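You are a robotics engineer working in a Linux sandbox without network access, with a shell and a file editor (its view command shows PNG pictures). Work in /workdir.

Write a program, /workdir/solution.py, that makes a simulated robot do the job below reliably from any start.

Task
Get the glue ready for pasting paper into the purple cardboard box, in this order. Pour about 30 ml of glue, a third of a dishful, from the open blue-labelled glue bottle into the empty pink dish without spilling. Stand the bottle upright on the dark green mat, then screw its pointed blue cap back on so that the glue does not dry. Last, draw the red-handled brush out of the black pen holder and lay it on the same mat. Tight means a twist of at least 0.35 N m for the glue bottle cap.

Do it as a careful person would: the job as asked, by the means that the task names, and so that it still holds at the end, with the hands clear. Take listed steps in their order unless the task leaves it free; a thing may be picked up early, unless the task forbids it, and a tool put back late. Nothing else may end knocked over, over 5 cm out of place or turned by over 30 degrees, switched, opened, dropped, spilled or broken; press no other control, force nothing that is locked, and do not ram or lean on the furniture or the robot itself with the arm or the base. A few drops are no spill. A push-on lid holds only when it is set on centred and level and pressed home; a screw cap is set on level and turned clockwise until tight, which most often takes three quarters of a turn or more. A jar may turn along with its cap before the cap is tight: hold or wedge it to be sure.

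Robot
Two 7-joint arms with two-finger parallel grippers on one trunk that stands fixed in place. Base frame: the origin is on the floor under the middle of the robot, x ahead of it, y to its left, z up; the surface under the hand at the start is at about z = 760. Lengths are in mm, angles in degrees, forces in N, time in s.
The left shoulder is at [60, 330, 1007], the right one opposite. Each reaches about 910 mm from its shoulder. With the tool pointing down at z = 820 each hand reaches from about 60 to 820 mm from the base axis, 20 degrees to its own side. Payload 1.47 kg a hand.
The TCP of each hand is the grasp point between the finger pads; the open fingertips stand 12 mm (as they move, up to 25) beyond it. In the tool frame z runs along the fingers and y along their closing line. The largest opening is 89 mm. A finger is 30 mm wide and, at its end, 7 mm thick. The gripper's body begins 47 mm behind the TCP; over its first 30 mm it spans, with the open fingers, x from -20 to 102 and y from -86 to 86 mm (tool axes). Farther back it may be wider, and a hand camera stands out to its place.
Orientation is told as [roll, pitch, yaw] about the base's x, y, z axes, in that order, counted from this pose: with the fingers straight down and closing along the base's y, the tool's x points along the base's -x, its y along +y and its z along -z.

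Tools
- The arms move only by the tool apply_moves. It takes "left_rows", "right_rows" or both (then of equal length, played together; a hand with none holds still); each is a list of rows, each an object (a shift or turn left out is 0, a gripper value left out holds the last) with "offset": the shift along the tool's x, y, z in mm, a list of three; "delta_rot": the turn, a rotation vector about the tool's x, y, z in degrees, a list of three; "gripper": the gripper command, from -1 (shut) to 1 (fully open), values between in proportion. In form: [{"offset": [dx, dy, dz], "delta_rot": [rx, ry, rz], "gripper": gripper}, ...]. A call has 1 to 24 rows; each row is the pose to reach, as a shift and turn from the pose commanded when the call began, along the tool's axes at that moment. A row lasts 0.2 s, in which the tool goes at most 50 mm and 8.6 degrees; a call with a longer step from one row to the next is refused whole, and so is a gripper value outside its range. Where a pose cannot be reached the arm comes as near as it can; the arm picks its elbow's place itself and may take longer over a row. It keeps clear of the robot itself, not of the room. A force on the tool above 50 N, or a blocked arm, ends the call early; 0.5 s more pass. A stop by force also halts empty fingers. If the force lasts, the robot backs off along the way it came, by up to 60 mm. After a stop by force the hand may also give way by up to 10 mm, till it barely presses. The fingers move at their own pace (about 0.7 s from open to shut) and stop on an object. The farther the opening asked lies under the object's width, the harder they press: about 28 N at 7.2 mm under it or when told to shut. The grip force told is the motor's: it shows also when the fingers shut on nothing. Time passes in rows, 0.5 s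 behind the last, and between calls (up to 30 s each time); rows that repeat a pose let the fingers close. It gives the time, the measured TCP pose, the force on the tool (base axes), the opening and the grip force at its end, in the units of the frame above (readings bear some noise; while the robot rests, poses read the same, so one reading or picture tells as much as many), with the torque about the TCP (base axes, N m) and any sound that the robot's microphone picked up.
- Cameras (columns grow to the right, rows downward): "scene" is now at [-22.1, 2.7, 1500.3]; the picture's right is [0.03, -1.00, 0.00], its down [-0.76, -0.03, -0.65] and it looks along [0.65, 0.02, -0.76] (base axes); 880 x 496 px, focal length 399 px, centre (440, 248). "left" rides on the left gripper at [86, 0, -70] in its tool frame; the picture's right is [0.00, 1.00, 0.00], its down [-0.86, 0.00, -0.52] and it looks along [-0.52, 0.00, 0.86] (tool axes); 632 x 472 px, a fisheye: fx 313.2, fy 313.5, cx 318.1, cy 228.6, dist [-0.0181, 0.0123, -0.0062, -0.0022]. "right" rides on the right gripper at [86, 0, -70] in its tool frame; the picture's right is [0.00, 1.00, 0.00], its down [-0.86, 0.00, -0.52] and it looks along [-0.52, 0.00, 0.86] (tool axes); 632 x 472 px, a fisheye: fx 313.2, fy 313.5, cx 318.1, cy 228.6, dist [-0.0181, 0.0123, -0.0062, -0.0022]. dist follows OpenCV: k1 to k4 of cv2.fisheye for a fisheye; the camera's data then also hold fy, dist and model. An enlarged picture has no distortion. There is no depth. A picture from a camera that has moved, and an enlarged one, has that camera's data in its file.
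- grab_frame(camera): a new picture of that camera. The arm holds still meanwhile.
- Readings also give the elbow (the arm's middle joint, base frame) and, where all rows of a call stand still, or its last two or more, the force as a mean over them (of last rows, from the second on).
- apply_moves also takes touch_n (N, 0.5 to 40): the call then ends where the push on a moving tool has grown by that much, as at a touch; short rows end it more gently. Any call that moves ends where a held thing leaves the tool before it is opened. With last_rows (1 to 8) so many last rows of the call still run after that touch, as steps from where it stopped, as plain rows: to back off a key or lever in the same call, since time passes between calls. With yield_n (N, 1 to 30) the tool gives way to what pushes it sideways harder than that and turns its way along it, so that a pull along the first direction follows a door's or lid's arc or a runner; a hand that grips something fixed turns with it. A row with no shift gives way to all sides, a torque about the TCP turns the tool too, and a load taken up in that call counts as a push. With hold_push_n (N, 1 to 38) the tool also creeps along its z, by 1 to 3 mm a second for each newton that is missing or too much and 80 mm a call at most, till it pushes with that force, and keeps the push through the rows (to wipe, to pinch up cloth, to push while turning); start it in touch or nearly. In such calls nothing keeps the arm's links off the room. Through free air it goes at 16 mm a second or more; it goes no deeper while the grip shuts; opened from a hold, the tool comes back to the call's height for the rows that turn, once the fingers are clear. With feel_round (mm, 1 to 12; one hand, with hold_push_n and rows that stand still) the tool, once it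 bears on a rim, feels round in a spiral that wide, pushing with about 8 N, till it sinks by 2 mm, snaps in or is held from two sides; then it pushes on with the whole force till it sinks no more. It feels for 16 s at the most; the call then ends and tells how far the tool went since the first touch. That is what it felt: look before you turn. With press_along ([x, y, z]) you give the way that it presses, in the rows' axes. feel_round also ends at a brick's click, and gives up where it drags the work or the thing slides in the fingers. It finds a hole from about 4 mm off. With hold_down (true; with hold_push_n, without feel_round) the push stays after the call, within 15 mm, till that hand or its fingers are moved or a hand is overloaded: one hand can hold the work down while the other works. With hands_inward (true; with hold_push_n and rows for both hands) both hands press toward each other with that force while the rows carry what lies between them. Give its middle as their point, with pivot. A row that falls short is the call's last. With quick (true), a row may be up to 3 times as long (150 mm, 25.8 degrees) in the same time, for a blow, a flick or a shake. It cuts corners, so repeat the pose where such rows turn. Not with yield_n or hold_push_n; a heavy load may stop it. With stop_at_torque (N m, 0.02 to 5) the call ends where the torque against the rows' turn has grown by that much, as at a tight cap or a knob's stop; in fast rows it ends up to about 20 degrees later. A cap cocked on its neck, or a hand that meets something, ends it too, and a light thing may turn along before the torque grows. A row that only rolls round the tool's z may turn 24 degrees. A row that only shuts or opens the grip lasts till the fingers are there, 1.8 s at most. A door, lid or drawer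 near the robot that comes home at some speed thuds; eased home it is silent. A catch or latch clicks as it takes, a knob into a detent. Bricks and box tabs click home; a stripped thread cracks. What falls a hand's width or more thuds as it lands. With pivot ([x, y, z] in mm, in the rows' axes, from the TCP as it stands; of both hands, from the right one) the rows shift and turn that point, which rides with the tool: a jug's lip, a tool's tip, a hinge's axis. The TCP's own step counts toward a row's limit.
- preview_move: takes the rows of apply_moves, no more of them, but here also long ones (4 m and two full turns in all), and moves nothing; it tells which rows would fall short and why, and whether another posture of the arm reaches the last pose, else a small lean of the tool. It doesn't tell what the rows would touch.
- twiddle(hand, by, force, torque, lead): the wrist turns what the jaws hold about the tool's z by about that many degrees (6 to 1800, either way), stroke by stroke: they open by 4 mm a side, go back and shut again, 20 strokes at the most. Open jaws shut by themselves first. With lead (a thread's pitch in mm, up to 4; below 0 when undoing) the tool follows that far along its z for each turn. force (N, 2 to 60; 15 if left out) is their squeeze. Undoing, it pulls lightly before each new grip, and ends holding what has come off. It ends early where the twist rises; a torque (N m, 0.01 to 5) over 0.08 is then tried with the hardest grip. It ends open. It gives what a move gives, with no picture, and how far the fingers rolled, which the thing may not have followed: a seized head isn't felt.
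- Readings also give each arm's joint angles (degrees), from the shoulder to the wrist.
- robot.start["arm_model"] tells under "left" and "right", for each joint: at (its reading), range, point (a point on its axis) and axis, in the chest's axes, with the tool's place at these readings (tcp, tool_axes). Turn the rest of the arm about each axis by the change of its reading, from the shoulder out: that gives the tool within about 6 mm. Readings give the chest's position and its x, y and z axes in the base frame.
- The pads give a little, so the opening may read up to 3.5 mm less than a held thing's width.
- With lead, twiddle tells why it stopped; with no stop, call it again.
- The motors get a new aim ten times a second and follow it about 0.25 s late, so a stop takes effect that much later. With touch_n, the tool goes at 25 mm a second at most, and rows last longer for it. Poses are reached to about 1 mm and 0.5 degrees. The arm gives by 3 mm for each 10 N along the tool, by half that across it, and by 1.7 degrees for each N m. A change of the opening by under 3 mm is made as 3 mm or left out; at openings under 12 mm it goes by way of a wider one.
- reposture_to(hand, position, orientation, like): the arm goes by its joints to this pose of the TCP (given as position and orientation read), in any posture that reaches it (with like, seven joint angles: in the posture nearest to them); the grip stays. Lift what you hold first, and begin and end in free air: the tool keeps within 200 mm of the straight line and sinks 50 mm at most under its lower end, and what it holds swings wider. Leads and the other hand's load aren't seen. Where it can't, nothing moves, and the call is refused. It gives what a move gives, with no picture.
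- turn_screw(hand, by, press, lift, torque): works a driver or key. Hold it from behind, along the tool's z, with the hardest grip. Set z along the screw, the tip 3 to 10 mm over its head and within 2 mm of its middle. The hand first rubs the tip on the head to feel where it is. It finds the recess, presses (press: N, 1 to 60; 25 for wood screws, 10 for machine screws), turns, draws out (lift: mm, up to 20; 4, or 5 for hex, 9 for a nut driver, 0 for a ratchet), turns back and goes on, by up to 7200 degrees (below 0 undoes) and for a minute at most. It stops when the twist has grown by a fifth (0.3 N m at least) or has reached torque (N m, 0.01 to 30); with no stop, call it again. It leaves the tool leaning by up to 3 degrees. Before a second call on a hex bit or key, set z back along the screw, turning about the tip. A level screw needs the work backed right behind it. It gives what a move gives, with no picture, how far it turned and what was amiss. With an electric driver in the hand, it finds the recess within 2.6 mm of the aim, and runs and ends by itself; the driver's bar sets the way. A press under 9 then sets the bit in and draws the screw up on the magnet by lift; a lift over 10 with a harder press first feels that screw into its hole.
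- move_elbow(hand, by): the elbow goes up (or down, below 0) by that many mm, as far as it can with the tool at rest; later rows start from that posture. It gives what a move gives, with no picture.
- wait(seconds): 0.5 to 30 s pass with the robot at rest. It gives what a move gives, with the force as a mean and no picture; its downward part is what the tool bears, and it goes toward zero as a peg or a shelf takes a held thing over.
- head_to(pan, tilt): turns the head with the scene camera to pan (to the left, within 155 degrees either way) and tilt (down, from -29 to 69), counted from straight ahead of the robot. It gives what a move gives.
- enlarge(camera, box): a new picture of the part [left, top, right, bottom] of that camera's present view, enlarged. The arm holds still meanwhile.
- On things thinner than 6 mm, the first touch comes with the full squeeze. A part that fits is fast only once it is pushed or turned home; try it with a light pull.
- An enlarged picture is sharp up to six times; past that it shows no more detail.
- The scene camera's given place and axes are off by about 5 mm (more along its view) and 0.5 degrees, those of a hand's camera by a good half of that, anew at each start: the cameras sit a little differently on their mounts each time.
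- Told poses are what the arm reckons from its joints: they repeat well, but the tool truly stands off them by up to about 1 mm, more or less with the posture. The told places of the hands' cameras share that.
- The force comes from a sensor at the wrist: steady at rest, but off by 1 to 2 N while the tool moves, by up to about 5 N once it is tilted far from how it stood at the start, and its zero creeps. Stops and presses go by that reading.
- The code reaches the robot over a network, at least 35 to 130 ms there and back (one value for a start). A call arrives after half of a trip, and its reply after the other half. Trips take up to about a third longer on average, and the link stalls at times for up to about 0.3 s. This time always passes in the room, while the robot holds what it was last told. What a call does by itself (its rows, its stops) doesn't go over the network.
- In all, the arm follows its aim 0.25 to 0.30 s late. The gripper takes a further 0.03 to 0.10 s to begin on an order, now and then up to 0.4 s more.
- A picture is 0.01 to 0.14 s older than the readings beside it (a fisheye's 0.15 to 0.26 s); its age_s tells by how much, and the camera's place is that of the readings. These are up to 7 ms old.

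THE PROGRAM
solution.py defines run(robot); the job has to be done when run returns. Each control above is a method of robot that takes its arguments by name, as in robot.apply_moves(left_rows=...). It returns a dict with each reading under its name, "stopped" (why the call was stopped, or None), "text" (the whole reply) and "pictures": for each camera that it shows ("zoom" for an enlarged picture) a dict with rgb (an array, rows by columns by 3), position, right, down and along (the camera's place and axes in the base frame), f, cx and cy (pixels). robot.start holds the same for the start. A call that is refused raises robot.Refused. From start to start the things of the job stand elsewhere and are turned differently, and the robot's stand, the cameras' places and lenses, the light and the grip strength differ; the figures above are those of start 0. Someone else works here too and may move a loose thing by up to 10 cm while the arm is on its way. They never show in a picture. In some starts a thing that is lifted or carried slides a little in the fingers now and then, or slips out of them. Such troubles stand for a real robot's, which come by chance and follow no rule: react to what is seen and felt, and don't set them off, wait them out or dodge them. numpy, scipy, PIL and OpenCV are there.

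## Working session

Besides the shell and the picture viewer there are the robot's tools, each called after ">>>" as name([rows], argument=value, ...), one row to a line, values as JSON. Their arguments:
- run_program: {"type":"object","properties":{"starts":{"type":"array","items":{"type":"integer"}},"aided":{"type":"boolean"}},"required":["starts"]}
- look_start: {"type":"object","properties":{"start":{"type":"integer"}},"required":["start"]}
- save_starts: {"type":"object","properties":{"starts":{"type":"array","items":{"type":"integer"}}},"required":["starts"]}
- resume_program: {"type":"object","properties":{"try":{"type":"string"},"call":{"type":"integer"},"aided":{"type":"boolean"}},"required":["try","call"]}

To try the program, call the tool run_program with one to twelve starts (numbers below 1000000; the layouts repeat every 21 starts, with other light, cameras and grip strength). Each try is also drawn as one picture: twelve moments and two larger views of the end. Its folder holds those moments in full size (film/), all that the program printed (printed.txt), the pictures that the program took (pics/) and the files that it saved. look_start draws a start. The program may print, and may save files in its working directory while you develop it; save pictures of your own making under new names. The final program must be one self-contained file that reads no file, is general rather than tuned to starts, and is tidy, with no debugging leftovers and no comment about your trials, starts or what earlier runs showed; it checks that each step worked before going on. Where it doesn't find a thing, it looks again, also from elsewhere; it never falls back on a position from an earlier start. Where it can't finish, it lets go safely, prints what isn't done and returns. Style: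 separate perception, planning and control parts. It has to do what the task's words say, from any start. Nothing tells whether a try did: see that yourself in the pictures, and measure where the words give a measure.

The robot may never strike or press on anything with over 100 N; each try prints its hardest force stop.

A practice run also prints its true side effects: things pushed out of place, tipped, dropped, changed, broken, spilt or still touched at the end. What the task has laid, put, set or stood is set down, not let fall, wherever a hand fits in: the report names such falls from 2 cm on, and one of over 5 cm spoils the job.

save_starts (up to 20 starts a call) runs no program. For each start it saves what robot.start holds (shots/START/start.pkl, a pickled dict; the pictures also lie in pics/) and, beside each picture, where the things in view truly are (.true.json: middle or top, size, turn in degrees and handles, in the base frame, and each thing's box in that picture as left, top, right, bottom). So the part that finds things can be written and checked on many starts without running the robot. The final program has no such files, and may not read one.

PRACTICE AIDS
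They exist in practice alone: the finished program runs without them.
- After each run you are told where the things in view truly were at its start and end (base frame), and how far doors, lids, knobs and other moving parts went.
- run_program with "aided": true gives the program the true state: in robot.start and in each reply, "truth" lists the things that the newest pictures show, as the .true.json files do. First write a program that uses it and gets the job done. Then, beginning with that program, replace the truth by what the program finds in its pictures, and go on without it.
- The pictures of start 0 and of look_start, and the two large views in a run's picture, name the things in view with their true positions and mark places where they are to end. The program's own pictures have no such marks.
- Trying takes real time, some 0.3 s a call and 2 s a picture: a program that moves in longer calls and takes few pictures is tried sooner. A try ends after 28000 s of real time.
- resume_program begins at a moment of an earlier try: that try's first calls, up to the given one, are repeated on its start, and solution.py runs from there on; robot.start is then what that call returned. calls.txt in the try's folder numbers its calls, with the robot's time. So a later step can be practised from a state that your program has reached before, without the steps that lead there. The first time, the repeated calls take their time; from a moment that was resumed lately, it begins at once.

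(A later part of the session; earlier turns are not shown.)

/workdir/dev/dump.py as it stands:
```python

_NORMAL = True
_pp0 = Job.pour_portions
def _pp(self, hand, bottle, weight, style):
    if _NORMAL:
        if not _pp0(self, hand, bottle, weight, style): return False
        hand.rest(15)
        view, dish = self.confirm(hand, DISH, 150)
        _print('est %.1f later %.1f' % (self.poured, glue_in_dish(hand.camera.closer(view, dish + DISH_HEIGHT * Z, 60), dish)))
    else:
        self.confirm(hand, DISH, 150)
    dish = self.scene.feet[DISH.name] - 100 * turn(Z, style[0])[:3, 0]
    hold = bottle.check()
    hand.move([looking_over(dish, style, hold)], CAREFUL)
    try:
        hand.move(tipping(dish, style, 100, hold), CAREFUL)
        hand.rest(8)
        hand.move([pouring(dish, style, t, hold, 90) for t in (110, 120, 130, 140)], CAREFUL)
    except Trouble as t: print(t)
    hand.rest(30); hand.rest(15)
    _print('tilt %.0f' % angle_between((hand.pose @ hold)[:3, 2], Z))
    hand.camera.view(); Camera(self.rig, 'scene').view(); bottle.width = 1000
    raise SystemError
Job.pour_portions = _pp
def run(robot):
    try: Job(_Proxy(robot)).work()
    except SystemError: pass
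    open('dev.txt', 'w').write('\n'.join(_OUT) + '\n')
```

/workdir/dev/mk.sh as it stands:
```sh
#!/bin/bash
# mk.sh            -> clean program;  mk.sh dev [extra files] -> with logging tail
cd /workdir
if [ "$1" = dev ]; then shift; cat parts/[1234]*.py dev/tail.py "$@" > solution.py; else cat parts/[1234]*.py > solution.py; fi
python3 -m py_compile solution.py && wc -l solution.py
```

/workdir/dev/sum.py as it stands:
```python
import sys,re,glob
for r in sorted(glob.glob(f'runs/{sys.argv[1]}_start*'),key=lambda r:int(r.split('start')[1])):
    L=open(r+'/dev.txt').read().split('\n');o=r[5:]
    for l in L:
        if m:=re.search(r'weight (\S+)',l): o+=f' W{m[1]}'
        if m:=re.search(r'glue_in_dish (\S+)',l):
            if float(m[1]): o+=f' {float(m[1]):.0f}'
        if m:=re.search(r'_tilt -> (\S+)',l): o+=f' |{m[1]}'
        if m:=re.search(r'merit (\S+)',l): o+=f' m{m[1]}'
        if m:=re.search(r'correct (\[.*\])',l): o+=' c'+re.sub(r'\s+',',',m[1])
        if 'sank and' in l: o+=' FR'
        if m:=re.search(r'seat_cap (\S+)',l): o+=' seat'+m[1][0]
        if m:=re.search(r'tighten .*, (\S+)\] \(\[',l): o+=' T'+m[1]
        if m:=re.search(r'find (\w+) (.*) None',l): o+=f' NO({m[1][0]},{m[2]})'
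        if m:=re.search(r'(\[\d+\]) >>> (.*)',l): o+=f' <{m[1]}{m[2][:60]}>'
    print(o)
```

>>> run_program(starts=[55,56,57,59,61,62,63,64])

```text
start 55: the program ran to its end; ended at 230 s after 95 calls; force stops 0; side effects: glue bottle tipped; spilled 91 ml or g; glue bottle is still touched; something was spilt; picture: runs/020_start55/film.png
truly, at the start (base frame, mm): glue bottle middle [587.0, 4.0, 834.0], turned 155.0 degrees; mixing dish middle [327.0, -116.0, 777.0], turned -169.0 degrees; craft mat middle [829.0, 136.0, 764.0], turned -90.0 degrees; glue brush middle [866.0, -257.0, 851.0], turned 0.0 degrees; alcohol bottle cap middle [560.0, -340.0, 863.0], turned -100.0 degrees; glue bottle cap middle [430.0, -180.0, 781.0], turned -90.0 degrees; stirring stick middle [540.0, 210.0, 761.0], turned -93.0 degrees; alcohol bottle middle [560.0, -340.0, 814.0], turned -100.0 degrees; bow middle [539.0, -162.0, 765.0], turned -95.0 degrees; burnisher middle [605.0, 203.0, 764.0], turned -86.0 degrees; lime paint cap middle [654.0, -227.0, 806.0], turned 140.0 degrees; white paint cap middle [682.0, -229.0, 824.0], turned 130.0 degrees; pen middle [609.0, -264.0, 763.0], turned 164.0 degrees; paint bottle middle [654.0, -227.0, 784.0], turned 140.0 degrees; foam strip middle [664.0, 187.0, 761.0], turned 84.0 degrees; paint bottle middle [682.0, -229.0, 793.0], turned 130.0 degrees
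truly, at the end (base frame, mm): glue bottle middle [260.0, 9.0, 913.0], turned -91.0 degrees; mixing dish middle [327.0, -116.0, 777.0], turned -169.0 degrees; craft mat middle [829.0, 136.0, 764.0], turned -90.0 degrees; glue brush middle [866.0, -257.0, 851.0], turned 0.0 degrees; glue bottle cap middle [430.0, -180.0, 781.0], turned -90.0 degrees; bow middle [539.0, -162.0, 765.0], turned -95.0 degrees; cardboard scrap middle [320.0, -500.0, 762.0], turned -65.0 degrees; stirring stick middle [540.0, 210.0, 761.0], turned -93.0 degrees; alcohol bottle cap middle [560.0, -340.0, 863.0], turned -100.0 degrees; burnisher middle [605.0, 203.0, 764.0], turned -86.0 degrees; alcohol bottle middle [560.0, -340.0, 814.0], turned -100.0 degrees
est 30.4 later 30.3
tilt 140

start 56: the program ran to its end; ended at 250 s after 108 calls; force stops 0; side effects: glue bottle tipped; spilled 90 ml or g; glue bottle is still touched; something was spilt; picture: runs/020_start56/film.png
truly, at the start (base frame, mm): glue bottle middle [287.0, -83.0, 834.0], turned 6.0 degrees; mixing dish middle [321.0, 267.0, 777.0], turned 13.0 degrees; craft mat middle [779.0, 136.0, 764.0], turned -90.0 degrees; glue brush middle [816.0, -257.0, 851.0], turned 0.0 degrees; alcohol bottle cap middle [510.0, -340.0, 863.0], turned -100.0 degrees; stirring stick middle [490.0, 210.0, 761.0], turned -93.0 degrees; burnisher middle [555.0, 203.0, 764.0], turned -86.0 degrees; glue bottle cap middle [380.0, -180.0, 781.0], turned -90.0 degrees; alcohol bottle middle [510.0, -340.0, 814.0], turned -100.0 degrees; foam strip middle [614.0, 187.0, 761.0], turned 84.0 degrees; bow middle [489.0, -162.0, 765.0], turned -95.0 degrees; lime paint cap middle [604.0, -227.0, 806.0], turned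 140.0 degrees; white paint cap middle [632.0, -229.0, 824.0], turned 130.0 degrees; pen middle [559.0, -264.0, 763.0], turned 164.0 degrees; paint bottle middle [604.0, -227.0, 784.0], turned 140.0 degrees; paint bottle middle [632.0, -229.0, 793.0], turned 130.0 degrees
truly, at the end (base frame, mm): glue bottle middle [349.0, 402.0, 917.0], turned -30.0 degrees; mixing dish middle [321.0, 267.0, 777.0], turned 13.0 degrees; craft mat middle [779.0, 136.0, 764.0], turned -90.0 degrees; glue brush middle [816.0, -257.0, 851.0], turned 0.0 degrees; lid panel middle [544.0, 500.0, 762.0], turned -90.0 degrees; stirring stick middle [490.0, 210.0, 761.0], turned -93.0 degrees; burnisher middle [555.0, 203.0, 764.0], turned -86.0 degrees; alcohol bottle cap middle [510.0, -340.0, 863.0], turned -100.0 degrees; cardboard scrap middle [270.0, -500.0, 762.0], turned -65.0 degrees; foam strip middle [614.0, 187.0, 761.0], turned 84.0 degrees; alcohol bottle middle [510.0, -340.0, 814.0], turned -100.0 degrees; paper sheet middle [476.0, 775.0, 760.0], its own corners [[327.0, 675.0, 760.0], [622.0, 670.0, 760.0], [625.0, 875.0, 760.0], [331.0, 880.0, 760.0]], 100% lying open; gift tag middle [273.0, 815.0, 760.0], turned -84.0 degrees
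[22] Trouble: stopped in row 3 (left hand): the held thing left the tool; the commanded pose is now the measured one
est 31.6 later 31.1
tilt 140

start 57: the program ran to its end; ended at 214 s after 83 calls; force stops 0; side effects: glue bottle tipped; spilled 89 ml or g; glue bottle is still touched; something was spilt; picture: runs/020_start57/film.png
truly, at the start (base frame, mm): glue bottle middle [398.0, -35.0, 834.0], turned 103.0 degrees; mixing dish middle [358.0, 275.0, 777.0], turned 55.0 degrees; craft mat middle [779.0, 136.0, 764.0], turned -90.0 degrees; glue brush middle [816.0, -257.0, 851.0], turned 0.0 degrees; alcohol bottle cap middle [510.0, -340.0, 863.0], turned -100.0 degrees; glue bottle cap middle [380.0, -180.0, 781.0], turned -90.0 degrees; bow middle [489.0, -162.0, 765.0], turned -95.0 degrees; lime paint cap middle [604.0, -227.0, 806.0], turned 140.0 degrees; alcohol bottle middle [510.0, -340.0, 814.0], turned -100.0 degrees; white paint cap middle [632.0, -229.0, 824.0], turned 130.0 degrees; paint bottle middle [604.0, -227.0, 784.0], turned 140.0 degrees; pen middle [559.0, -264.0, 763.0], turned 164.0 degrees; paint bottle middle [632.0, -229.0, 793.0], turned 130.0 degrees; cardboard offcut middle [649.0, -159.0, 761.0], turned -90.0 degrees; rolled paper middle [672.0, -160.0, 781.0], its own corners [[756.0, -118.0, 793.0], [755.0, -173.0, 790.0], [595.0, -213.0, 787.0], [601.0, -174.0, 801.0]], 26% lying open; stirring stick middle [490.0, 210.0, 761.0], turned -93.0 degrees
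truly, at the end (base frame, mm): glue bottle middle [381.0, 418.0, 912.0], turned -107.0 degrees; mixing dish middle [358.0, 275.0, 777.0], turned 55.0 degrees; craft mat middle [779.0, 136.0, 764.0], turned -90.0 degrees; glue brush middle [816.0, -257.0, 851.0], turned 0.0 degrees; lid panel middle [544.0, 500.0, 762.0], turned -90.0 degrees; stirring stick middle [490.0, 210.0, 761.0], turned -93.0 degrees; burnisher middle [555.0, 203.0, 764.0], turned -86.0 degrees; alcohol bottle cap middle [510.0, -340.0, 863.0], turned -100.0 degrees; foam strip middle [614.0, 187.0, 761.0], turned 84.0 degrees; cardboard scrap middle [270.0, -500.0, 762.0], turned -65.0 degrees; paper sheet middle [476.0, 775.0, 760.0], its own corners [[327.0, 675.0, 760.0], [622.0, 670.0, 760.0], [625.0, 875.0, 760.0], [331.0, 880.0, 760.0]], 100% lying open; alcohol bottle middle [510.0, -340.0, 814.0], turned -100.0 degrees; gift tag middle [273.0, 815.0, 760.0], turned -84.0 degrees
est 32.8 later 31.8
tilt 140

start 59: the program ran to its end; ended at 205 s after 83 calls; force stops 0; side effects: glue bottle tipped; spilled 90 ml or g; glue bottle is still touched; something was spilt; picture: runs/020_start59/film.png
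truly, at the start (base frame, mm): glue bottle middle [311.0, -28.0, 834.0], turned 86.0 degrees; mixing dish middle [422.0, 147.0, 777.0], turned 43.0 degrees; craft mat middle [779.0, 186.0, 764.0], turned -90.0 degrees; glue brush middle [816.0, -207.0, 851.0], turned 0.0 degrees; alcohol bottle cap middle [510.0, -290.0, 863.0], turned -100.0 degrees; glue bottle cap middle [380.0, -130.0, 781.0], turned -90.0 degrees; stirring stick middle [490.0, 260.0, 761.0], turned -93.0 degrees; alcohol bottle middle [510.0, -290.0, 814.0], turned -100.0 degrees; burnisher middle [555.0, 253.0, 764.0], turned -86.0 degrees; bow middle [489.0, -112.0, 765.0], turned -95.0 degrees; lime paint cap middle [604.0, -177.0, 806.0], turned 140.0 degrees; foam strip middle [614.0, 237.0, 761.0], turned 84.0 degrees; white paint cap middle [632.0, -179.0, 824.0], turned 130.0 degrees; pen middle [559.0, -214.0, 763.0], turned 164.0 degrees; paint bottle middle [604.0, -177.0, 784.0], turned 140.0 degrees
truly, at the end (base frame, mm): glue bottle middle [393.0, 289.0, 913.0], turned -85.0 degrees; mixing dish middle [422.0, 147.0, 777.0], turned 43.0 degrees; craft mat middle [779.0, 186.0, 764.0], turned -90.0 degrees; glue brush middle [816.0, -207.0, 851.0], turned 0.0 degrees; stirring stick middle [490.0, 260.0, 761.0], turned -93.0 degrees; burnisher middle [555.0, 253.0, 764.0], turned -86.0 degrees; foam strip middle [614.0, 237.0, 761.0], turned 84.0 degrees; lid panel middle [544.0, 550.0, 762.0], turned -90.0 degrees; cardboard scrap middle [270.0, -450.0, 762.0], turned -65.0 degrees; alcohol bottle cap middle [510.0, -290.0, 863.0], turned -100.0 degrees; alcohol bottle middle [510.0, -290.0, 814.0], turned -100.0 degrees; cardboard box middle [825.0, 278.0, 896.0],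 turned 66.0 degrees; bow middle [489.0, -112.0, 765.0], turned -95.0 degrees; glue bottle cap middle [380.0, -130.0, 781.0], turned -90.0 degrees; glue gun cord middle [539.0, -612.0, 765.0]
est 32.5 later 32.3
tilt 140

start 61: the program ran to its end; ended at 208 s after 83 calls; force stops 0; side effects: glue bottle tipped; spilled 91 ml or g; glue bottle is still touched; something was spilt; picture: runs/020_start61/film.png
truly, at the start (base frame, mm): glue bottle middle [411.0, -95.0, 834.0], turned -113.0 degrees; mixing dish middle [283.0, 154.0, 777.0], turned -179.0 degrees; craft mat middle [779.0, 136.0, 764.0], turned -90.0 degrees; glue brush middle [816.0, -257.0, 851.0], turned 0.0 degrees; alcohol bottle cap middle [510.0, -340.0, 863.0], turned -100.0 degrees; glue bottle cap middle [380.0, -180.0, 781.0], turned -90.0 degrees; alcohol bottle middle [510.0, -340.0, 814.0], turned -100.0 degrees; bow middle [489.0, -162.0, 765.0], turned -95.0 degrees; lime paint cap middle [604.0, -227.0, 806.0], turned 140.0 degrees; white paint cap middle [632.0, -229.0, 824.0], turned 130.0 degrees; pen middle [559.0, -264.0, 763.0], turned 164.0 degrees; paint bottle middle [604.0, -227.0, 784.0], turned 140.0 degrees; paint bottle middle [632.0, -229.0, 793.0], turned 130.0 degrees; cardboard offcut middle [649.0, -159.0, 761.0], turned -90.0 degrees; plastic palette middle [652.0, -277.0, 761.0], turned -90.0 degrees; stirring stick middle [490.0, 210.0, 761.0], turned -93.0 degrees
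truly, at the end (base frame, mm): glue bottle middle [215.0, 275.0, 915.0], turned 169.0 degrees; mixing dish middle [283.0, 154.0, 777.0], turned -179.0 degrees; craft mat middle [779.0, 136.0, 764.0], turned -90.0 degrees; glue brush middle [816.0, -257.0, 851.0], turned 0.0 degrees; stirring stick middle [490.0, 210.0, 761.0], turned -93.0 degrees; alcohol bottle cap middle [510.0, -340.0, 863.0], turned -100.0 degrees; cardboard scrap middle [270.0, -500.0, 762.0], turned -65.0 degrees; burnisher middle [555.0, 203.0, 764.0], turned -86.0 degrees; alcohol bottle middle [510.0, -340.0, 814.0], turned -100.0 degrees; lid panel middle [544.0, 500.0, 762.0], turned -90.0 degrees; foam strip middle [614.0, 187.0, 761.0], turned 84.0 degrees
est 31.9 later 31.2
tilt 140

start 62: the program ran to its end; ended at 234 s after 93 calls; force stops 0; side effects: glue bottle tipped; spilled 97 ml or g; glue bottle is still touched; something was spilt; picture: runs/020_start62/film.png
truly, at the start (base frame, mm): glue bottle middle [433.0, 61.0, 834.0], turned 174.0 degrees; mixing dish middle [329.0, 22.0, 777.0], turned -59.0 degrees; craft mat middle [779.0, 136.0, 764.0], turned -90.0 degrees; glue brush middle [816.0, -257.0, 851.0], turned 0.0 degrees; alcohol bottle cap middle [510.0, -340.0, 863.0], turned -100.0 degrees; glue bottle cap middle [380.0, -180.0, 781.0], turned -90.0 degrees; alcohol bottle middle [510.0, -340.0, 814.0], turned -100.0 degrees; bow middle [489.0, -162.0, 765.0], turned -95.0 degrees; lime paint cap middle [604.0, -227.0, 806.0], turned 140.0 degrees; white paint cap middle [632.0, -229.0, 824.0], turned 130.0 degrees; pen middle [559.0, -264.0, 763.0], turned 164.0 degrees; paint bottle middle [604.0, -227.0, 784.0], turned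 140.0 degrees; paint bottle middle [632.0, -229.0, 793.0], turned 130.0 degrees; stirring stick middle [490.0, 210.0, 761.0], turned -93.0 degrees; burnisher middle [555.0, 203.0, 764.0], turned -86.0 degrees; cardboard offcut middle [649.0, -159.0, 761.0], turned -90.0 degrees
truly, at the end (base frame, mm): glue bottle middle [195.0, -27.0, 916.0], turned 51.0 degrees; mixing dish middle [329.0, 22.0, 777.0], turned -59.0 degrees; craft mat middle [779.0, 136.0, 764.0], turned -90.0 degrees; glue brush middle [816.0, -257.0, 851.0], turned 0.0 degrees; glue bottle cap middle [380.0, -180.0, 781.0], turned -90.0 degrees; alcohol bottle cap middle [510.0, -340.0, 863.0], turned -100.0 degrees; bow middle [489.0, -162.0, 765.0], turned -95.0 degrees; cardboard scrap middle [270.0, -500.0, 762.0], turned -65.0 degrees; alcohol bottle middle [510.0, -340.0, 814.0], turned -100.0 degrees; stirring stick middle [490.0, 210.0, 761.0], turned -93.0 degrees
est 28.3 later 28.2
tilt 140

start 63: the program ran to its end; ended at 230 s after 94 calls; force stops 0; side effects: glue bottle tipped; spilled 94 ml or g; glue bottle is still touched; something was spilt; picture: runs/020_start63/film.png
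truly, at the start (base frame, mm): glue bottle middle [530.0, 39.0, 834.0], turned -81.0 degrees; mixing dish middle [304.0, 167.0, 777.0], turned -107.0 degrees; craft mat middle [779.0, 186.0, 764.0], turned -90.0 degrees; glue brush middle [816.0, -207.0, 851.0], turned 0.0 degrees; alcohol bottle cap middle [510.0, -290.0, 863.0], turned -100.0 degrees; alcohol bottle middle [510.0, -290.0, 814.0], turned -100.0 degrees; glue bottle cap middle [380.0, -130.0, 781.0], turned -90.0 degrees; bow middle [489.0, -112.0, 765.0], turned -95.0 degrees; lime paint cap middle [604.0, -177.0, 806.0], turned 140.0 degrees; stirring stick middle [490.0, 260.0, 761.0], turned -93.0 degrees; white paint cap middle [632.0, -179.0, 824.0], turned 130.0 degrees; pen middle [559.0, -214.0, 763.0], turned 164.0 degrees; paint bottle middle [604.0, -177.0, 784.0], turned 140.0 degrees; burnisher middle [555.0, 253.0, 764.0], turned -86.0 degrees; paint bottle middle [632.0, -179.0, 793.0], turned 130.0 degrees; foam strip middle [614.0, 237.0, 761.0], turned 84.0 degrees
truly, at the end (base frame, mm): glue bottle middle [233.0, 293.0, 915.0], turned 161.0 degrees; mixing dish middle [304.0, 167.0, 777.0], turned -107.0 degrees; craft mat middle [779.0, 186.0, 764.0], turned -90.0 degrees; glue brush middle [816.0, -207.0, 851.0], turned 0.0 degrees; stirring stick middle [490.0, 260.0, 761.0], turned -93.0 degrees; burnisher middle [555.0, 253.0, 764.0], turned -86.0 degrees; cardboard scrap middle [270.0, -450.0, 762.0], turned -65.0 degrees; alcohol bottle cap middle [510.0, -290.0, 863.0], turned -100.0 degrees; foam strip middle [614.0, 237.0, 761.0], turned 84.0 degrees; alcohol bottle middle [510.0, -290.0, 814.0], turned -100.0 degrees; lid panel middle [544.0, 550.0, 762.0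], turned -90.0 degrees; glue gun cord middle [539.0, -612.0, 765.0]
est 29.0 later 28.9
tilt 140

start 64: the program ran to its end; ended at 232 s after 93 calls; force stops 0; side effects: glue bottle tipped; spilled 94 ml or g; glue bottle is still touched; something was spilt; picture: runs/020_start64/film.png
truly, at the start (base frame, mm): glue bottle middle [421.0, 162.0, 834.0], turned -20.0 degrees; mixing dish middle [369.0, 6.0, 777.0], turned -10.0 degrees; craft mat middle [779.0, 186.0, 764.0], turned -90.0 degrees; glue brush middle [816.0, -207.0, 851.0], turned 0.0 degrees; alcohol bottle cap middle [510.0, -290.0, 863.0], turned -100.0 degrees; glue bottle cap middle [380.0, -130.0, 781.0], turned -90.0 degrees; bow middle [489.0, -112.0, 765.0], turned -95.0 degrees; alcohol bottle middle [510.0, -290.0, 814.0], turned -100.0 degrees; lime paint cap middle [604.0, -177.0, 806.0], turned 140.0 degrees; white paint cap middle [632.0, -179.0, 824.0], turned 130.0 degrees; pen middle [559.0, -214.0, 763.0], turned 164.0 degrees; paint bottle middle [604.0, -177.0, 784.0], turned 140.0 degrees; stirring stick middle [490.0, 260.0, 761.0], turned -93.0 degrees; paint bottle middle [632.0, -179.0, 793.0], turned 130.0 degrees; burnisher middle [555.0, 253.0, 764.0], turned -86.0 degrees; cardboard offcut middle [649.0, -109.0, 761.0], turned -90.0 degrees
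truly, at the end (base frame, mm): glue bottle middle [241.0, -43.0, 915.0], turned -95.0 degrees; mixing dish middle [369.0, 6.0, 777.0], turned -10.0 degrees; craft mat middle [779.0, 186.0, 764.0], turned -90.0 degrees; glue brush middle [816.0, -207.0, 851.0], turned 0.0 degrees; glue bottle cap middle [380.0, -130.0, 781.0], turned -90.0 degrees; bow middle [489.0, -112.0, 765.0], turned -95.0 degrees; cardboard scrap middle [270.0, -450.0, 762.0], turned -65.0 degrees; alcohol bottle cap middle [510.0, -290.0, 863.0], turned -100.0 degrees; alcohol bottle middle [510.0, -290.0, 814.0], turned -100.0 degrees; pen middle [559.0, -214.0, 763.0], turned 164.0 degrees; lime paint cap middle [604.0, -177.0, 806.0], turned 140.0 degrees; paint bottle middle [604.0, -177.0, 784.0], turned 140.0 degrees; stirring stick middle [490.0, 260.0, 761.0], turned -93.0 degrees; cardboard offcut middle [649.0, -109.0, 761.0], turned -90.0 degrees; paint bottle middle [632.0, -179.0, 793.0], turned 130.0 degrees; glue gun cord middle [539.0, -612.0, 765.0]
est 29.5 later 29.5
tilt 140
```

```bash
cd /workdir; python3 dev/sum.py 020; sed -i 's/_NORMAL = True/_NORMAL = False/' dev/dump.py && dev/mk.sh dev dev/dump.py
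```

```text
020_start55 NO(s,glue bottle [587.    4.7 760. ]  true) NO(s,dish [ 323.9 -115.4  760. ]  true) NO(s,cap [ 428.  -179.4  760. ]  true) m0.40 NO(l,glue bottle [588.    9.1 760. ]  true) NO(l,glue bottle [587.2   1.5 760. ]  true) W1.60 m0.51 NO(l,dish [ 331.4 -113.4  760. ]  true) |84.5 NO(l,dish [ 332.  -113.3  760. ]  true) 14 |87.2 NO(l,dish [ 331.6 -113.7  760. ]  true) 23 |88.3 NO(l,dish [ 332.4 -114.   760. ]  true) 27 |88.8 NO(l,dish [ 331.7 -113.5  760. ]  true) 30 NO(l,dish [ 331.8 -113.6  760. ]  true) 30
020_start56 NO(s,glue bottle [284.7 -83.3 760. ]  true) NO(s,dish [318.2 268.  760. ]  true) NO(s,cap [ 377.5 -181.2  760. ]  true) m0.43 NO(l,glue bottle [286.1 -84.4 760. ]  true) NO(l,glue bottle [282.6 -86.9 760. ]  true) <[22]Trouble: stopped in row 3 (left hand): the held thing left t> NO(s,glue bottle [283.1 -84.7 760. ]  true) NO(s,dish [318.2 268.1 760. ]  true) NO(s,cap [ 377.6 -181.2  760. ]  true) m0.42 NO(l,glue bottle [283.9 -86.  760. ]  true) NO(l,glue bottle [281.  -88.6 760. ]  true) W1.90 m0.54 NO(l,dish [321.8 264.7 760. ]  true) |82.6 NO(l,dish [321.8 264.7 760. ]  true) 7 |85.6 NO(l,dish [321.4 264.3 760. ]  true) 18 |87.7 NO(l,dish [321.6 264.7 760. ]  true) 32 NO(l,dish [321.7 264.5 760. ]  true) 31
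020_start57 NO(s,glue bottle [397.1 -25.1 760. ]  true) NO(s,dish [355.6 288.1 760. ]  true) NO(s,cap [ 377.6 -169.6  760. ]  true) m0.44 NO(l,glue bottle [395.9 -31.1 760. ]  true) NO(l,glue bottle [395.7 -33.1 760. ]  true) W1.60 m0.55 NO(l,dish [357.6 277.3 760. ]  true) |84.5 NO(l,dish [357.7 277.3 760. ]  true) 6 |87.5 NO(l,dish [357.8 277.4 760. ]  true) 18 |89.6 NO(l,dish [357.4 277.5 760. ]  true) 33 NO(l,dish [357.4 277.2 760. ]  true) 32
020_start59 NO(s,glue bottle [316.  -33.9 760. ]  true) NO(s,dish [424.7 137.8 760. ]  true) NO(s,cap [ 382.4 -136.8  760. ]  true) m0.43 NO(l,glue bottle [311.  -24.6 760. ]  true) NO(l,glue bottle [309.1 -26.  760. ]  true) W1.60 m0.54 NO(l,dish [420.7 149.  760. ]  true) |84.5 NO(l,dish [420.7 149.  760. ]  true) 5 |87.5 NO(l,dish [420.4 149.  760. ]  true) 16 |89.9 NO(l,dish [420.6 149.  760. ]  true) 32 NO(l,dish [420.5 149.  760. ]  true) 32
020_start61 NO(s,glue bottle [ 414.2 -104.   760. ]  true) NO(s,dish [285.5 143.2 760. ]  true) NO(s,cap [ 383.3 -189.8  760. ]  true) m0.35 NO(l,glue bottle [ 408.4 -100.4  760. ]  true) NO(l,glue bottle [ 408.5 -100.2  760. ]  true) W1.50 m0.45 NO(l,dish [280.5 152.  760. ]  true) |84.5 NO(l,dish [280.4 152.  760. ]  true) 7 |87.5 NO(l,dish [280.5 152.4 760. ]  true) 18 |89.5 NO(l,dish [280.5 152.  760. ]  true) 32 NO(l,dish [280.5 152.1 760. ]  true) 31
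020_start62 NO(s,glue bottle [439.2  66.3 760. ]  true) NO(s,dish [333.7  26.9 760. ]  true) NO(s,cap [ 385.9 -174.5  760. ]  true) m0.46 NO(l,glue bottle [434.3  64.8 760. ]  true) NO(l,glue bottle [433.2  62.5 760. ]  true) W2.10 m0.60 NO(l,dish [327.2  25.1 760. ]  true) |81.2 NO(l,dish [327.   25.1 760. ]  true) 1 |84.2 NO(l,dish [326.3  25.2 760. ]  true) 8 |87.2 NO(l,dish [326.8  25.5 760. ]  true) 25 |88.0 NO(l,dish [326.4  25.2 760. ]  true) 28 NO(l,dish [326.5  25.3 760. ]  true) 28
020_start63 NO(s,glue bottle [531.5  37.5 760. ]  true) NO(s,dish [303.7 163.8 760. ]  true) NO(s,cap [ 382.3 -132.5  760. ]  true) m0.41 NO(l,glue bottle [531.4  41.  760. ]  true) NO(l,glue bottle [532.2  41.  760. ]  true) W1.90 m0.52 NO(l,dish [305.  169.7 760. ]  true) |82.6 NO(l,dish [305.1 169.9 760. ]  true) 7 |85.6 NO(l,dish [305.2 170.  760. ]  true) 20 |87.3 NO(l,dish [305.3 169.8 760. ]  true) 22 |88.6 NO(l,dish [305.2 169.6 760. ]  true) 29 NO(l,dish [305.3 169.5 760. ]  true) 29
020_start64 NO(s,glue bottle [413.6 162.  760. ]  true) NO(s,dish [359.7   6.4 760. ]  true) NO(s,cap [ 371.6 -129.2  760. ]  true) m0.41 NO(l,glue bottle [424.7 165.2 760. ]  true) NO(l,glue bottle [423.8 172.3 760. ]  true) W1.70 m0.61 NO(l,dish [374.2   7.1 760. ]  true) |84.0 NO(l,dish [374.5   7.2 760. ]  true) 9 |87.0 NO(l,dish [374.6   6.9 760. ]  true) 20 |88.7 NO(l,dish [374.5   6.9 760. ]  true) 25 |89.6 NO(l,dish [374.6   7.  760. ]  true) 30 NO(l,dish [374.6   7.1 760. ]  true) 30
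1778 solution.py
```

>>> run_program(starts=[55,62,57], aided=true)

```text
start 55: the program ran to its end; ended at 120 s after 43 calls; force stops 0; side effects: glue bottle tipped; spilled 130 ml or g; glue bottle is still touched; something was spilt; picture: runs/021_start55/film.png
truly, at the start (base frame, mm): glue bottle middle [587.0, 4.0, 834.0], turned 155.0 degrees; mixing dish middle [327.0, -116.0, 777.0], turned -169.0 degrees; craft mat middle [829.0, 136.0, 764.0], turned -90.0 degrees; glue brush middle [866.0, -257.0, 851.0], turned 0.0 degrees; alcohol bottle cap middle [560.0, -340.0, 863.0], turned -100.0 degrees; glue bottle cap middle [430.0, -180.0, 781.0], turned -90.0 degrees; stirring stick middle [540.0, 210.0, 761.0], turned -93.0 degrees; alcohol bottle middle [560.0, -340.0, 814.0], turned -100.0 degrees; bow middle [539.0, -162.0, 765.0], turned -95.0 degrees; burnisher middle [605.0, 203.0, 764.0], turned -86.0 degrees; lime paint cap middle [654.0, -227.0, 806.0], turned 140.0 degrees; white paint cap middle [682.0, -229.0, 824.0], turned 130.0 degrees; pen middle [609.0, -264.0, 763.0], turned 164.0 degrees; paint bottle middle [654.0, -227.0, 784.0], turned 140.0 degrees; foam strip middle [664.0, 187.0, 761.0], turned 84.0 degrees; paint bottle middle [682.0, -229.0, 793.0], turned 130.0 degrees
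truly, at the end (base frame, mm): glue bottle middle [256.0, 10.0, 912.0], turned -80.0 degrees; mixing dish middle [327.0, -116.0, 777.0], turned -169.0 degrees; craft mat middle [829.0, 136.0, 764.0], turned -90.0 degrees; glue brush middle [866.0, -257.0, 851.0], turned 0.0 degrees; glue bottle cap middle [430.0, -180.0, 781.0], turned -90.0 degrees; bow middle [539.0, -162.0, 765.0], turned -95.0 degrees; cardboard scrap middle [320.0, -500.0, 762.0], turned -65.0 degrees; stirring stick middle [540.0, 210.0, 761.0], turned -93.0 degrees; alcohol bottle cap middle [560.0, -340.0, 863.0], turned -100.0 degrees; burnisher middle [605.0, 203.0, 764.0], turned -86.0 degrees; alcohol bottle middle [560.0, -340.0, 814.0], turned -100.0 degrees
tilt 140

start 62: the program ran to its end; ended at 123 s after 42 calls; force stops 0; side effects: glue bottle tipped; spilled 130 ml or g; glue bottle is still touched; something was spilt; picture: runs/021_start62/film.png
truly, at the start (base frame, mm): glue bottle middle [433.0, 61.0, 834.0], turned 174.0 degrees; mixing dish middle [329.0, 22.0, 777.0], turned -59.0 degrees; craft mat middle [779.0, 136.0, 764.0], turned -90.0 degrees; glue brush middle [816.0, -257.0, 851.0], turned 0.0 degrees; alcohol bottle cap middle [510.0, -340.0, 863.0], turned -100.0 degrees; glue bottle cap middle [380.0, -180.0, 781.0], turned -90.0 degrees; alcohol bottle middle [510.0, -340.0, 814.0], turned -100.0 degrees; bow middle [489.0, -162.0, 765.0], turned -95.0 degrees; lime paint cap middle [604.0, -227.0, 806.0], turned 140.0 degrees; white paint cap middle [632.0, -229.0, 824.0], turned 130.0 degrees; pen middle [559.0, -264.0, 763.0], turned 164.0 degrees; paint bottle middle [604.0, -227.0, 784.0], turned 140.0 degrees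; paint bottle middle [632.0, -229.0, 793.0], turned 130.0 degrees; stirring stick middle [490.0, 210.0, 761.0], turned -93.0 degrees; burnisher middle [555.0, 203.0, 764.0], turned -86.0 degrees; cardboard offcut middle [649.0, -159.0, 761.0], turned -90.0 degrees
truly, at the end (base frame, mm): glue bottle middle [195.0, -25.0, 915.0], turned 48.0 degrees; mixing dish middle [329.0, 22.0, 777.0], turned -59.0 degrees; craft mat middle [779.0, 136.0, 764.0], turned -90.0 degrees; glue brush middle [816.0, -257.0, 851.0], turned 0.0 degrees; glue bottle cap middle [380.0, -180.0, 781.0], turned -90.0 degrees; alcohol bottle cap middle [510.0, -340.0, 863.0], turned -100.0 degrees; bow middle [489.0, -162.0, 765.0], turned -95.0 degrees; cardboard scrap middle [270.0, -500.0, 762.0], turned -65.0 degrees; alcohol bottle middle [510.0, -340.0, 814.0], turned -100.0 degrees; stirring stick middle [490.0, 210.0, 761.0], turned -93.0 degrees
tilt 140

start 57: the program ran to its end; ended at 122 s after 43 calls; force stops 0; side effects: glue bottle tipped; spilled 129 ml or g; glue bottle is still touched; something was spilt; picture: runs/021_start57/film.png
truly, at the start (base frame, mm): glue bottle middle [398.0, -35.0, 834.0], turned 103.0 degrees; mixing dish middle [358.0, 275.0, 777.0], turned 55.0 degrees; craft mat middle [779.0, 136.0, 764.0], turned -90.0 degrees; glue brush middle [816.0, -257.0, 851.0], turned 0.0 degrees; alcohol bottle cap middle [510.0, -340.0, 863.0], turned -100.0 degrees; glue bottle cap middle [380.0, -180.0, 781.0], turned -90.0 degrees; bow middle [489.0, -162.0, 765.0], turned -95.0 degrees; lime paint cap middle [604.0, -227.0, 806.0], turned 140.0 degrees; alcohol bottle middle [510.0, -340.0, 814.0], turned -100.0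 degrees; white paint cap middle [632.0, -229.0, 824.0], turned 130.0 degrees; paint bottle middle [604.0, -227.0, 784.0], turned 140.0 degrees; pen middle [559.0, -264.0, 763.0], turned 164.0 degrees; paint bottle middle [632.0, -229.0, 793.0], turned 130.0 degrees; cardboard offcut middle [649.0, -159.0, 761.0], turned -90.0 degrees; rolled paper middle [672.0, -160.0, 781.0], its own corners [[756.0, -118.0, 793.0], [755.0, -173.0, 790.0], [595.0, -213.0, 787.0], [601.0, -174.0, 801.0]], 26% lying open; stirring stick middle [490.0, 210.0, 761.0], turned -93.0 degrees
truly, at the end (base frame, mm): glue bottle middle [380.0, 418.0, 912.0], turned -108.0 degrees; mixing dish middle [358.0, 275.0, 777.0], turned 55.0 degrees; craft mat middle [779.0, 136.0, 764.0], turned -90.0 degrees; glue brush middle [816.0, -257.0, 851.0], turned 0.0 degrees; lid panel middle [544.0, 500.0, 762.0], turned -90.0 degrees; stirring stick middle [490.0, 210.0, 761.0], turned -93.0 degrees; burnisher middle [555.0, 203.0, 764.0], turned -86.0 degrees; alcohol bottle cap middle [510.0, -340.0, 863.0], turned -100.0 degrees; foam strip middle [614.0, 187.0, 761.0], turned 84.0 degrees; cardboard scrap middle [270.0, -500.0, 762.0], turned -65.0 degrees; paper sheet middle [476.0, 775.0, 760.0], its own corners [[327.0, 675.0, 760.0], [622.0, 670.0, 760.0], [625.0, 875.0, 760.0], [331.0, 880.0, 760.0]], 100% lying open; alcohol bottle middle [510.0, -340.0, 814.0], turned -100.0 degrees; gift tag middle [273.0, 815.0, 760.0], turned -84.0 degrees
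tilt 140
```

```bash
cd /workdir; ls runs/020_start55/pics | tail -22 | tr '\n' ' '; tail -22 runs/020_start55/calls.txt | cut -c1-120; cat dev/mont.py
```

```text
082_left.json 082_left.png 084_left.json 084_left.png 085_zoom.json 085_zoom.png 095_left.json 095_left.png 097_left.json 097_left.png 098_zoom.json 098_zoom.png 102_left.json 102_left.png 103_zoom.json 103_zoom.png 105_left.json 105_left.png 116_left.json 116_left.png 118_scene.json 118_scene.png 74 144.9 s wait
75 146.0 s wait
76 146.1 s grab_frame
77 147.4 s wait
78 147.5 s grab_frame
79 147.7 s enlarge
80 163.3 s wait
81 164.4 s wait
82 164.4 s grab_frame
83 164.7 s enlarge
84 165.8 s wait
85 165.9 s grab_frame
86 167.9 s apply_moves
87 170.9 s apply_moves
88 179.5 s wait
89 181.9 s apply_moves
90 212.6 s wait
91 228.2 s wait
92 229.2 s wait
93 229.3 s grab_frame
94 230.4 s wait
95 230.4 s grab_frame
import cv2,numpy as np,glob,sys,os
# mont.py cols scale crop(x0,y0,x1,y1|-) files...
cols=int(sys.argv[1]);sc=float(sys.argv[2]);cr=sys.argv[3];im=[]
for x in sys.argv[4:]:
    a=cv2.imread(x)
    if cr!='-':
        x0,y0,x1,y1=map(int,cr.split(','));a=a[y0:y1,x0:x1]
    a=cv2.resize(a,None,fx=sc,fy=sc,interpolation=cv2.INTER_AREA if sc<1 else cv2.INTER_CUBIC)
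    cv2.putText(a,(x.split('/')[1][:14]+' ' if len({y.split('/')[1] for y in sys.argv[4:]})>1 and x.startswith('runs') else '')+os.path.basename(x)[:-4],(3,14),0,.45,(0,255,255),1);im.append(a)
H=max(a.shape[0] for a in im);W=max(a.shape[1] for a in im)
im=[cv2.copyMakeBorder(a,0,H-a.shape[0],0,W-a.shape[1],0) for a in im]
while len(im)%cols: im.append(im[0]*0)
cv2.imwrite('view/a.png',np.vstack([np.hstack(im[i:i+cols]) for i in range(0,len(im),cols)]))
```

```bash
cd /workdir && python3 dev/mont.py 3 0.75 - runs/020_start55/pics/103_zoom.png runs/020_start55/pics/116_left.png runs/020_start55/pics/118_scene.png $(ls runs/020_start62/pics/*zoom.png | tail -2 | head -1) $(ls runs/020_start62/pics/*left.png | tail -1) $(ls runs/021_start62/pics/*left.png | tail -1)
```

```text
(no output)
```

View /workdir/view/a.png

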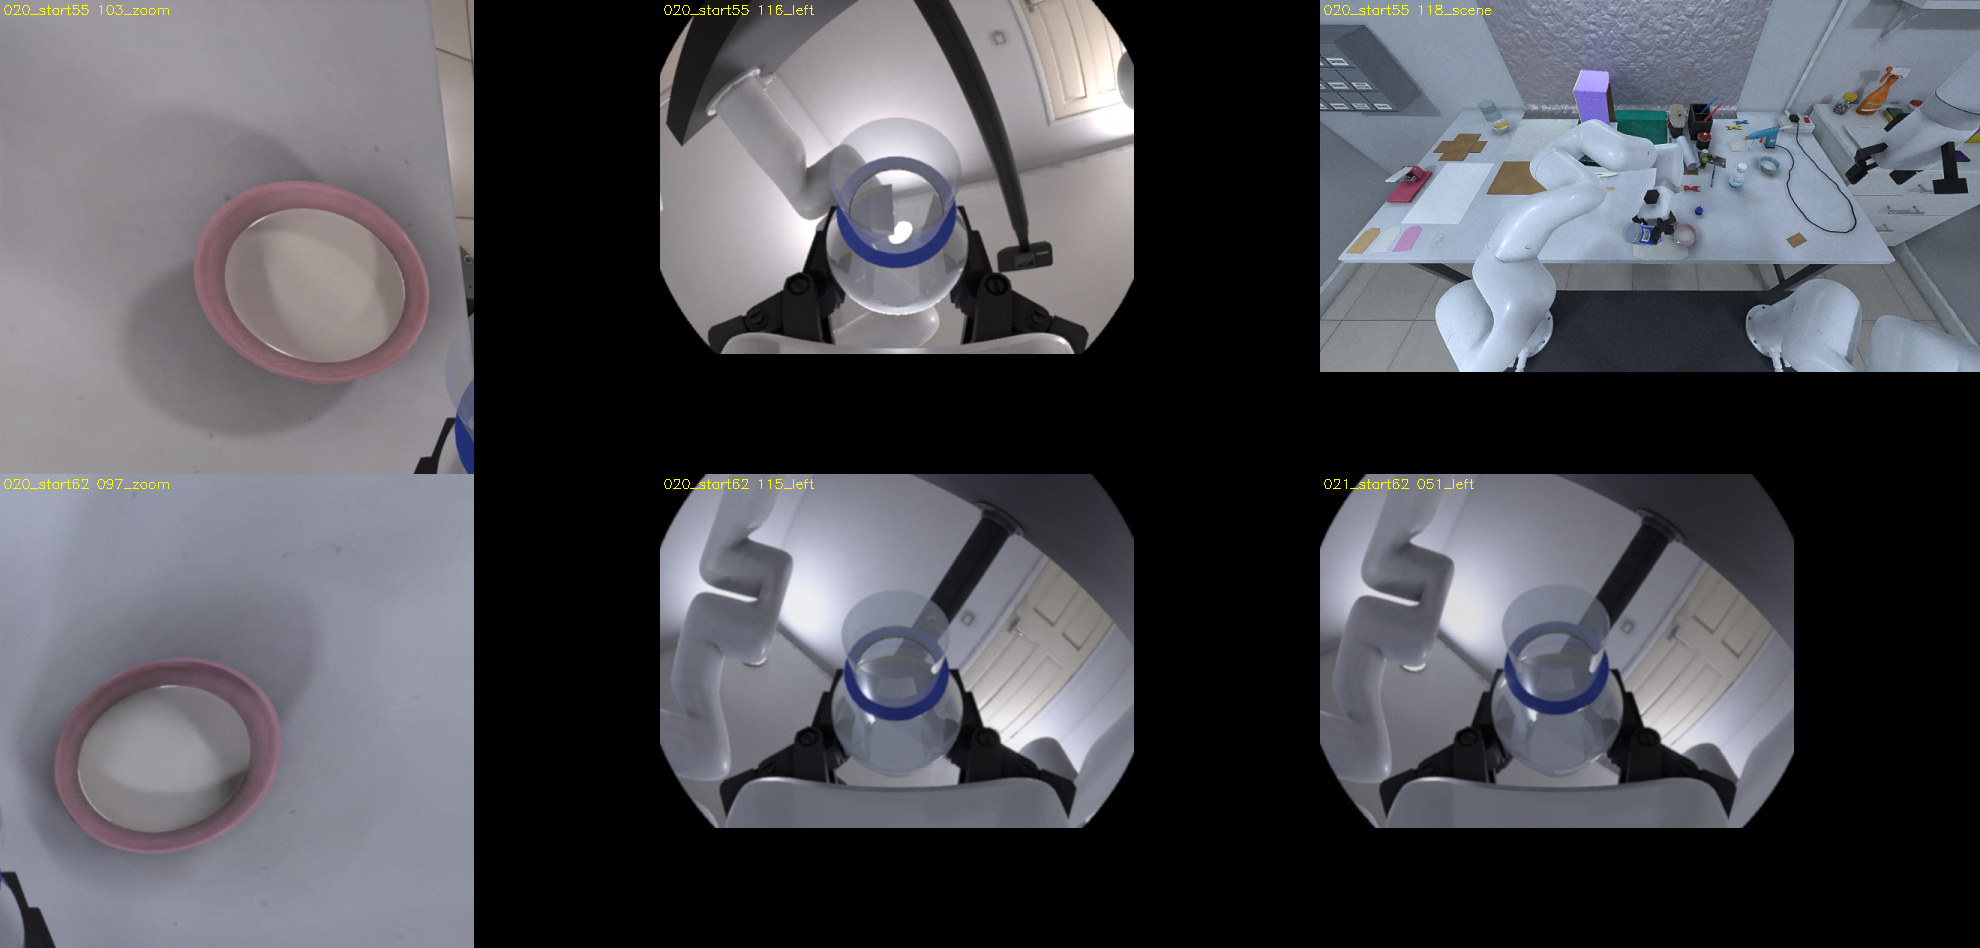

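```bash
cd /workdir && cat dev/pic.py dev/data.py | head -60; python3 dev/mont.py 4 1.6 260,160,620,400 $(python3 dev/pic.py 018_start57:7,92) $(python3 dev/pic.py 018_start62:7,91) ; grep "find scene dish" runs/018_start57/dev.txt runs/018_start62/dev.txt
```

```text
import glob,sys
def near(run,n):
    c=[l.split() for l in open(f'/workdir/runs/{run}/calls.txt')];k=sum(x[-1] in('grab_frame','enlarge') for x in c[:n]);P=[p for p in sorted(glob.glob(f'runs/{run}/pics/*.png'),key=lambda p:int(p.split('/')[-1].split('_')[0])) if '/000_' not in p];return P[k-1]
if __name__=='__main__':
    for a in sys.argv[1:]:
        r,ns=a.split(':')
        for n in ns.split(','): print(near(r,int(n)))
import json,cv2,numpy as np,pickle,glob
def load(path):
    p=json.load(open(path.replace('.png','')+'.json'));p['rgb']=cv2.imread(path.replace('.png','')+'.png')[:,:,::-1].copy();return p
def truth(s):
    T={t['name']:t for c in ('scene','left','right') for t in json.load(open(f'shots/{s}/pics/000_{c}.true.json'))['things']}
    m=np.array(T['craft mat']['centre'])-[779,186,764]
    o={k:np.array(T[n]['centre'][:2]+[760.]) for k,n in (('bottle','glue bottle'),('dish','mixing dish'),('cap','glue bottle cap'))}
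    o['shift']=m;o['alcohol']=np.array([510,-290,760.])+m;return o
def start(s): return pickle.load(open(f'shots/{s}/start.pkl','rb'))
runs/018_start57/dev.txt:[7] find scene dish [355.4 288.1 760. ]  true ([358.0, 275.0, 777.0], 0) 
runs/018_start57/dev.txt:[86] find scene dish [354.  286.7 760. ]  true ([358.0, 275.0, 777.0], 0) 
runs/018_start57/dev.txt:[92] find scene dish [353.7 276.8 760. ]  true ([358.0, 275.0, 777.0], 0) 
runs/018_start57/dev.txt:[190] find scene dish [353.6 276.8 760. ]  true ([358.0, 275.0, 777.0], 0) 
runs/018_start57/dev.txt:[223] find scene dish [353.6 277.1 760. ]  true ([358.0, 275.0, 777.0], 0) 
runs/018_start62/dev.txt:[7] find scene dish [333.8  27.  760. ]  true ([329.0, 22.0, 777.0], 0) 
runs/018_start62/dev.txt:[85] find scene dish [333.1  26.8 760. ]  true ([329.0, 22.0, 777.0], 0) 
runs/018_start62/dev.txt:[91] find scene dish [329.9  23.6 760. ]  true ([329.0, 22.0, 777.0], 0) 
runs/018_start62/dev.txt:[188] find scene dish [329.9  23.6 760. ]  true ([329.0, 22.0, 777.0], 0) 
runs/018_start62/dev.txt:[221] find scene dish [330.   23.8 760. ]  true ([329.0, 22.0, 777.0], 0) 
```

```bash
cd /workdir && python3 dev/mont.py 4 0.9 220,120,660,400 $(python3 dev/pic.py 018_start57:7,92 018_start62:7,91 018_start64:7,92 018_start58:7,100)
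```

```text
(no output)
```

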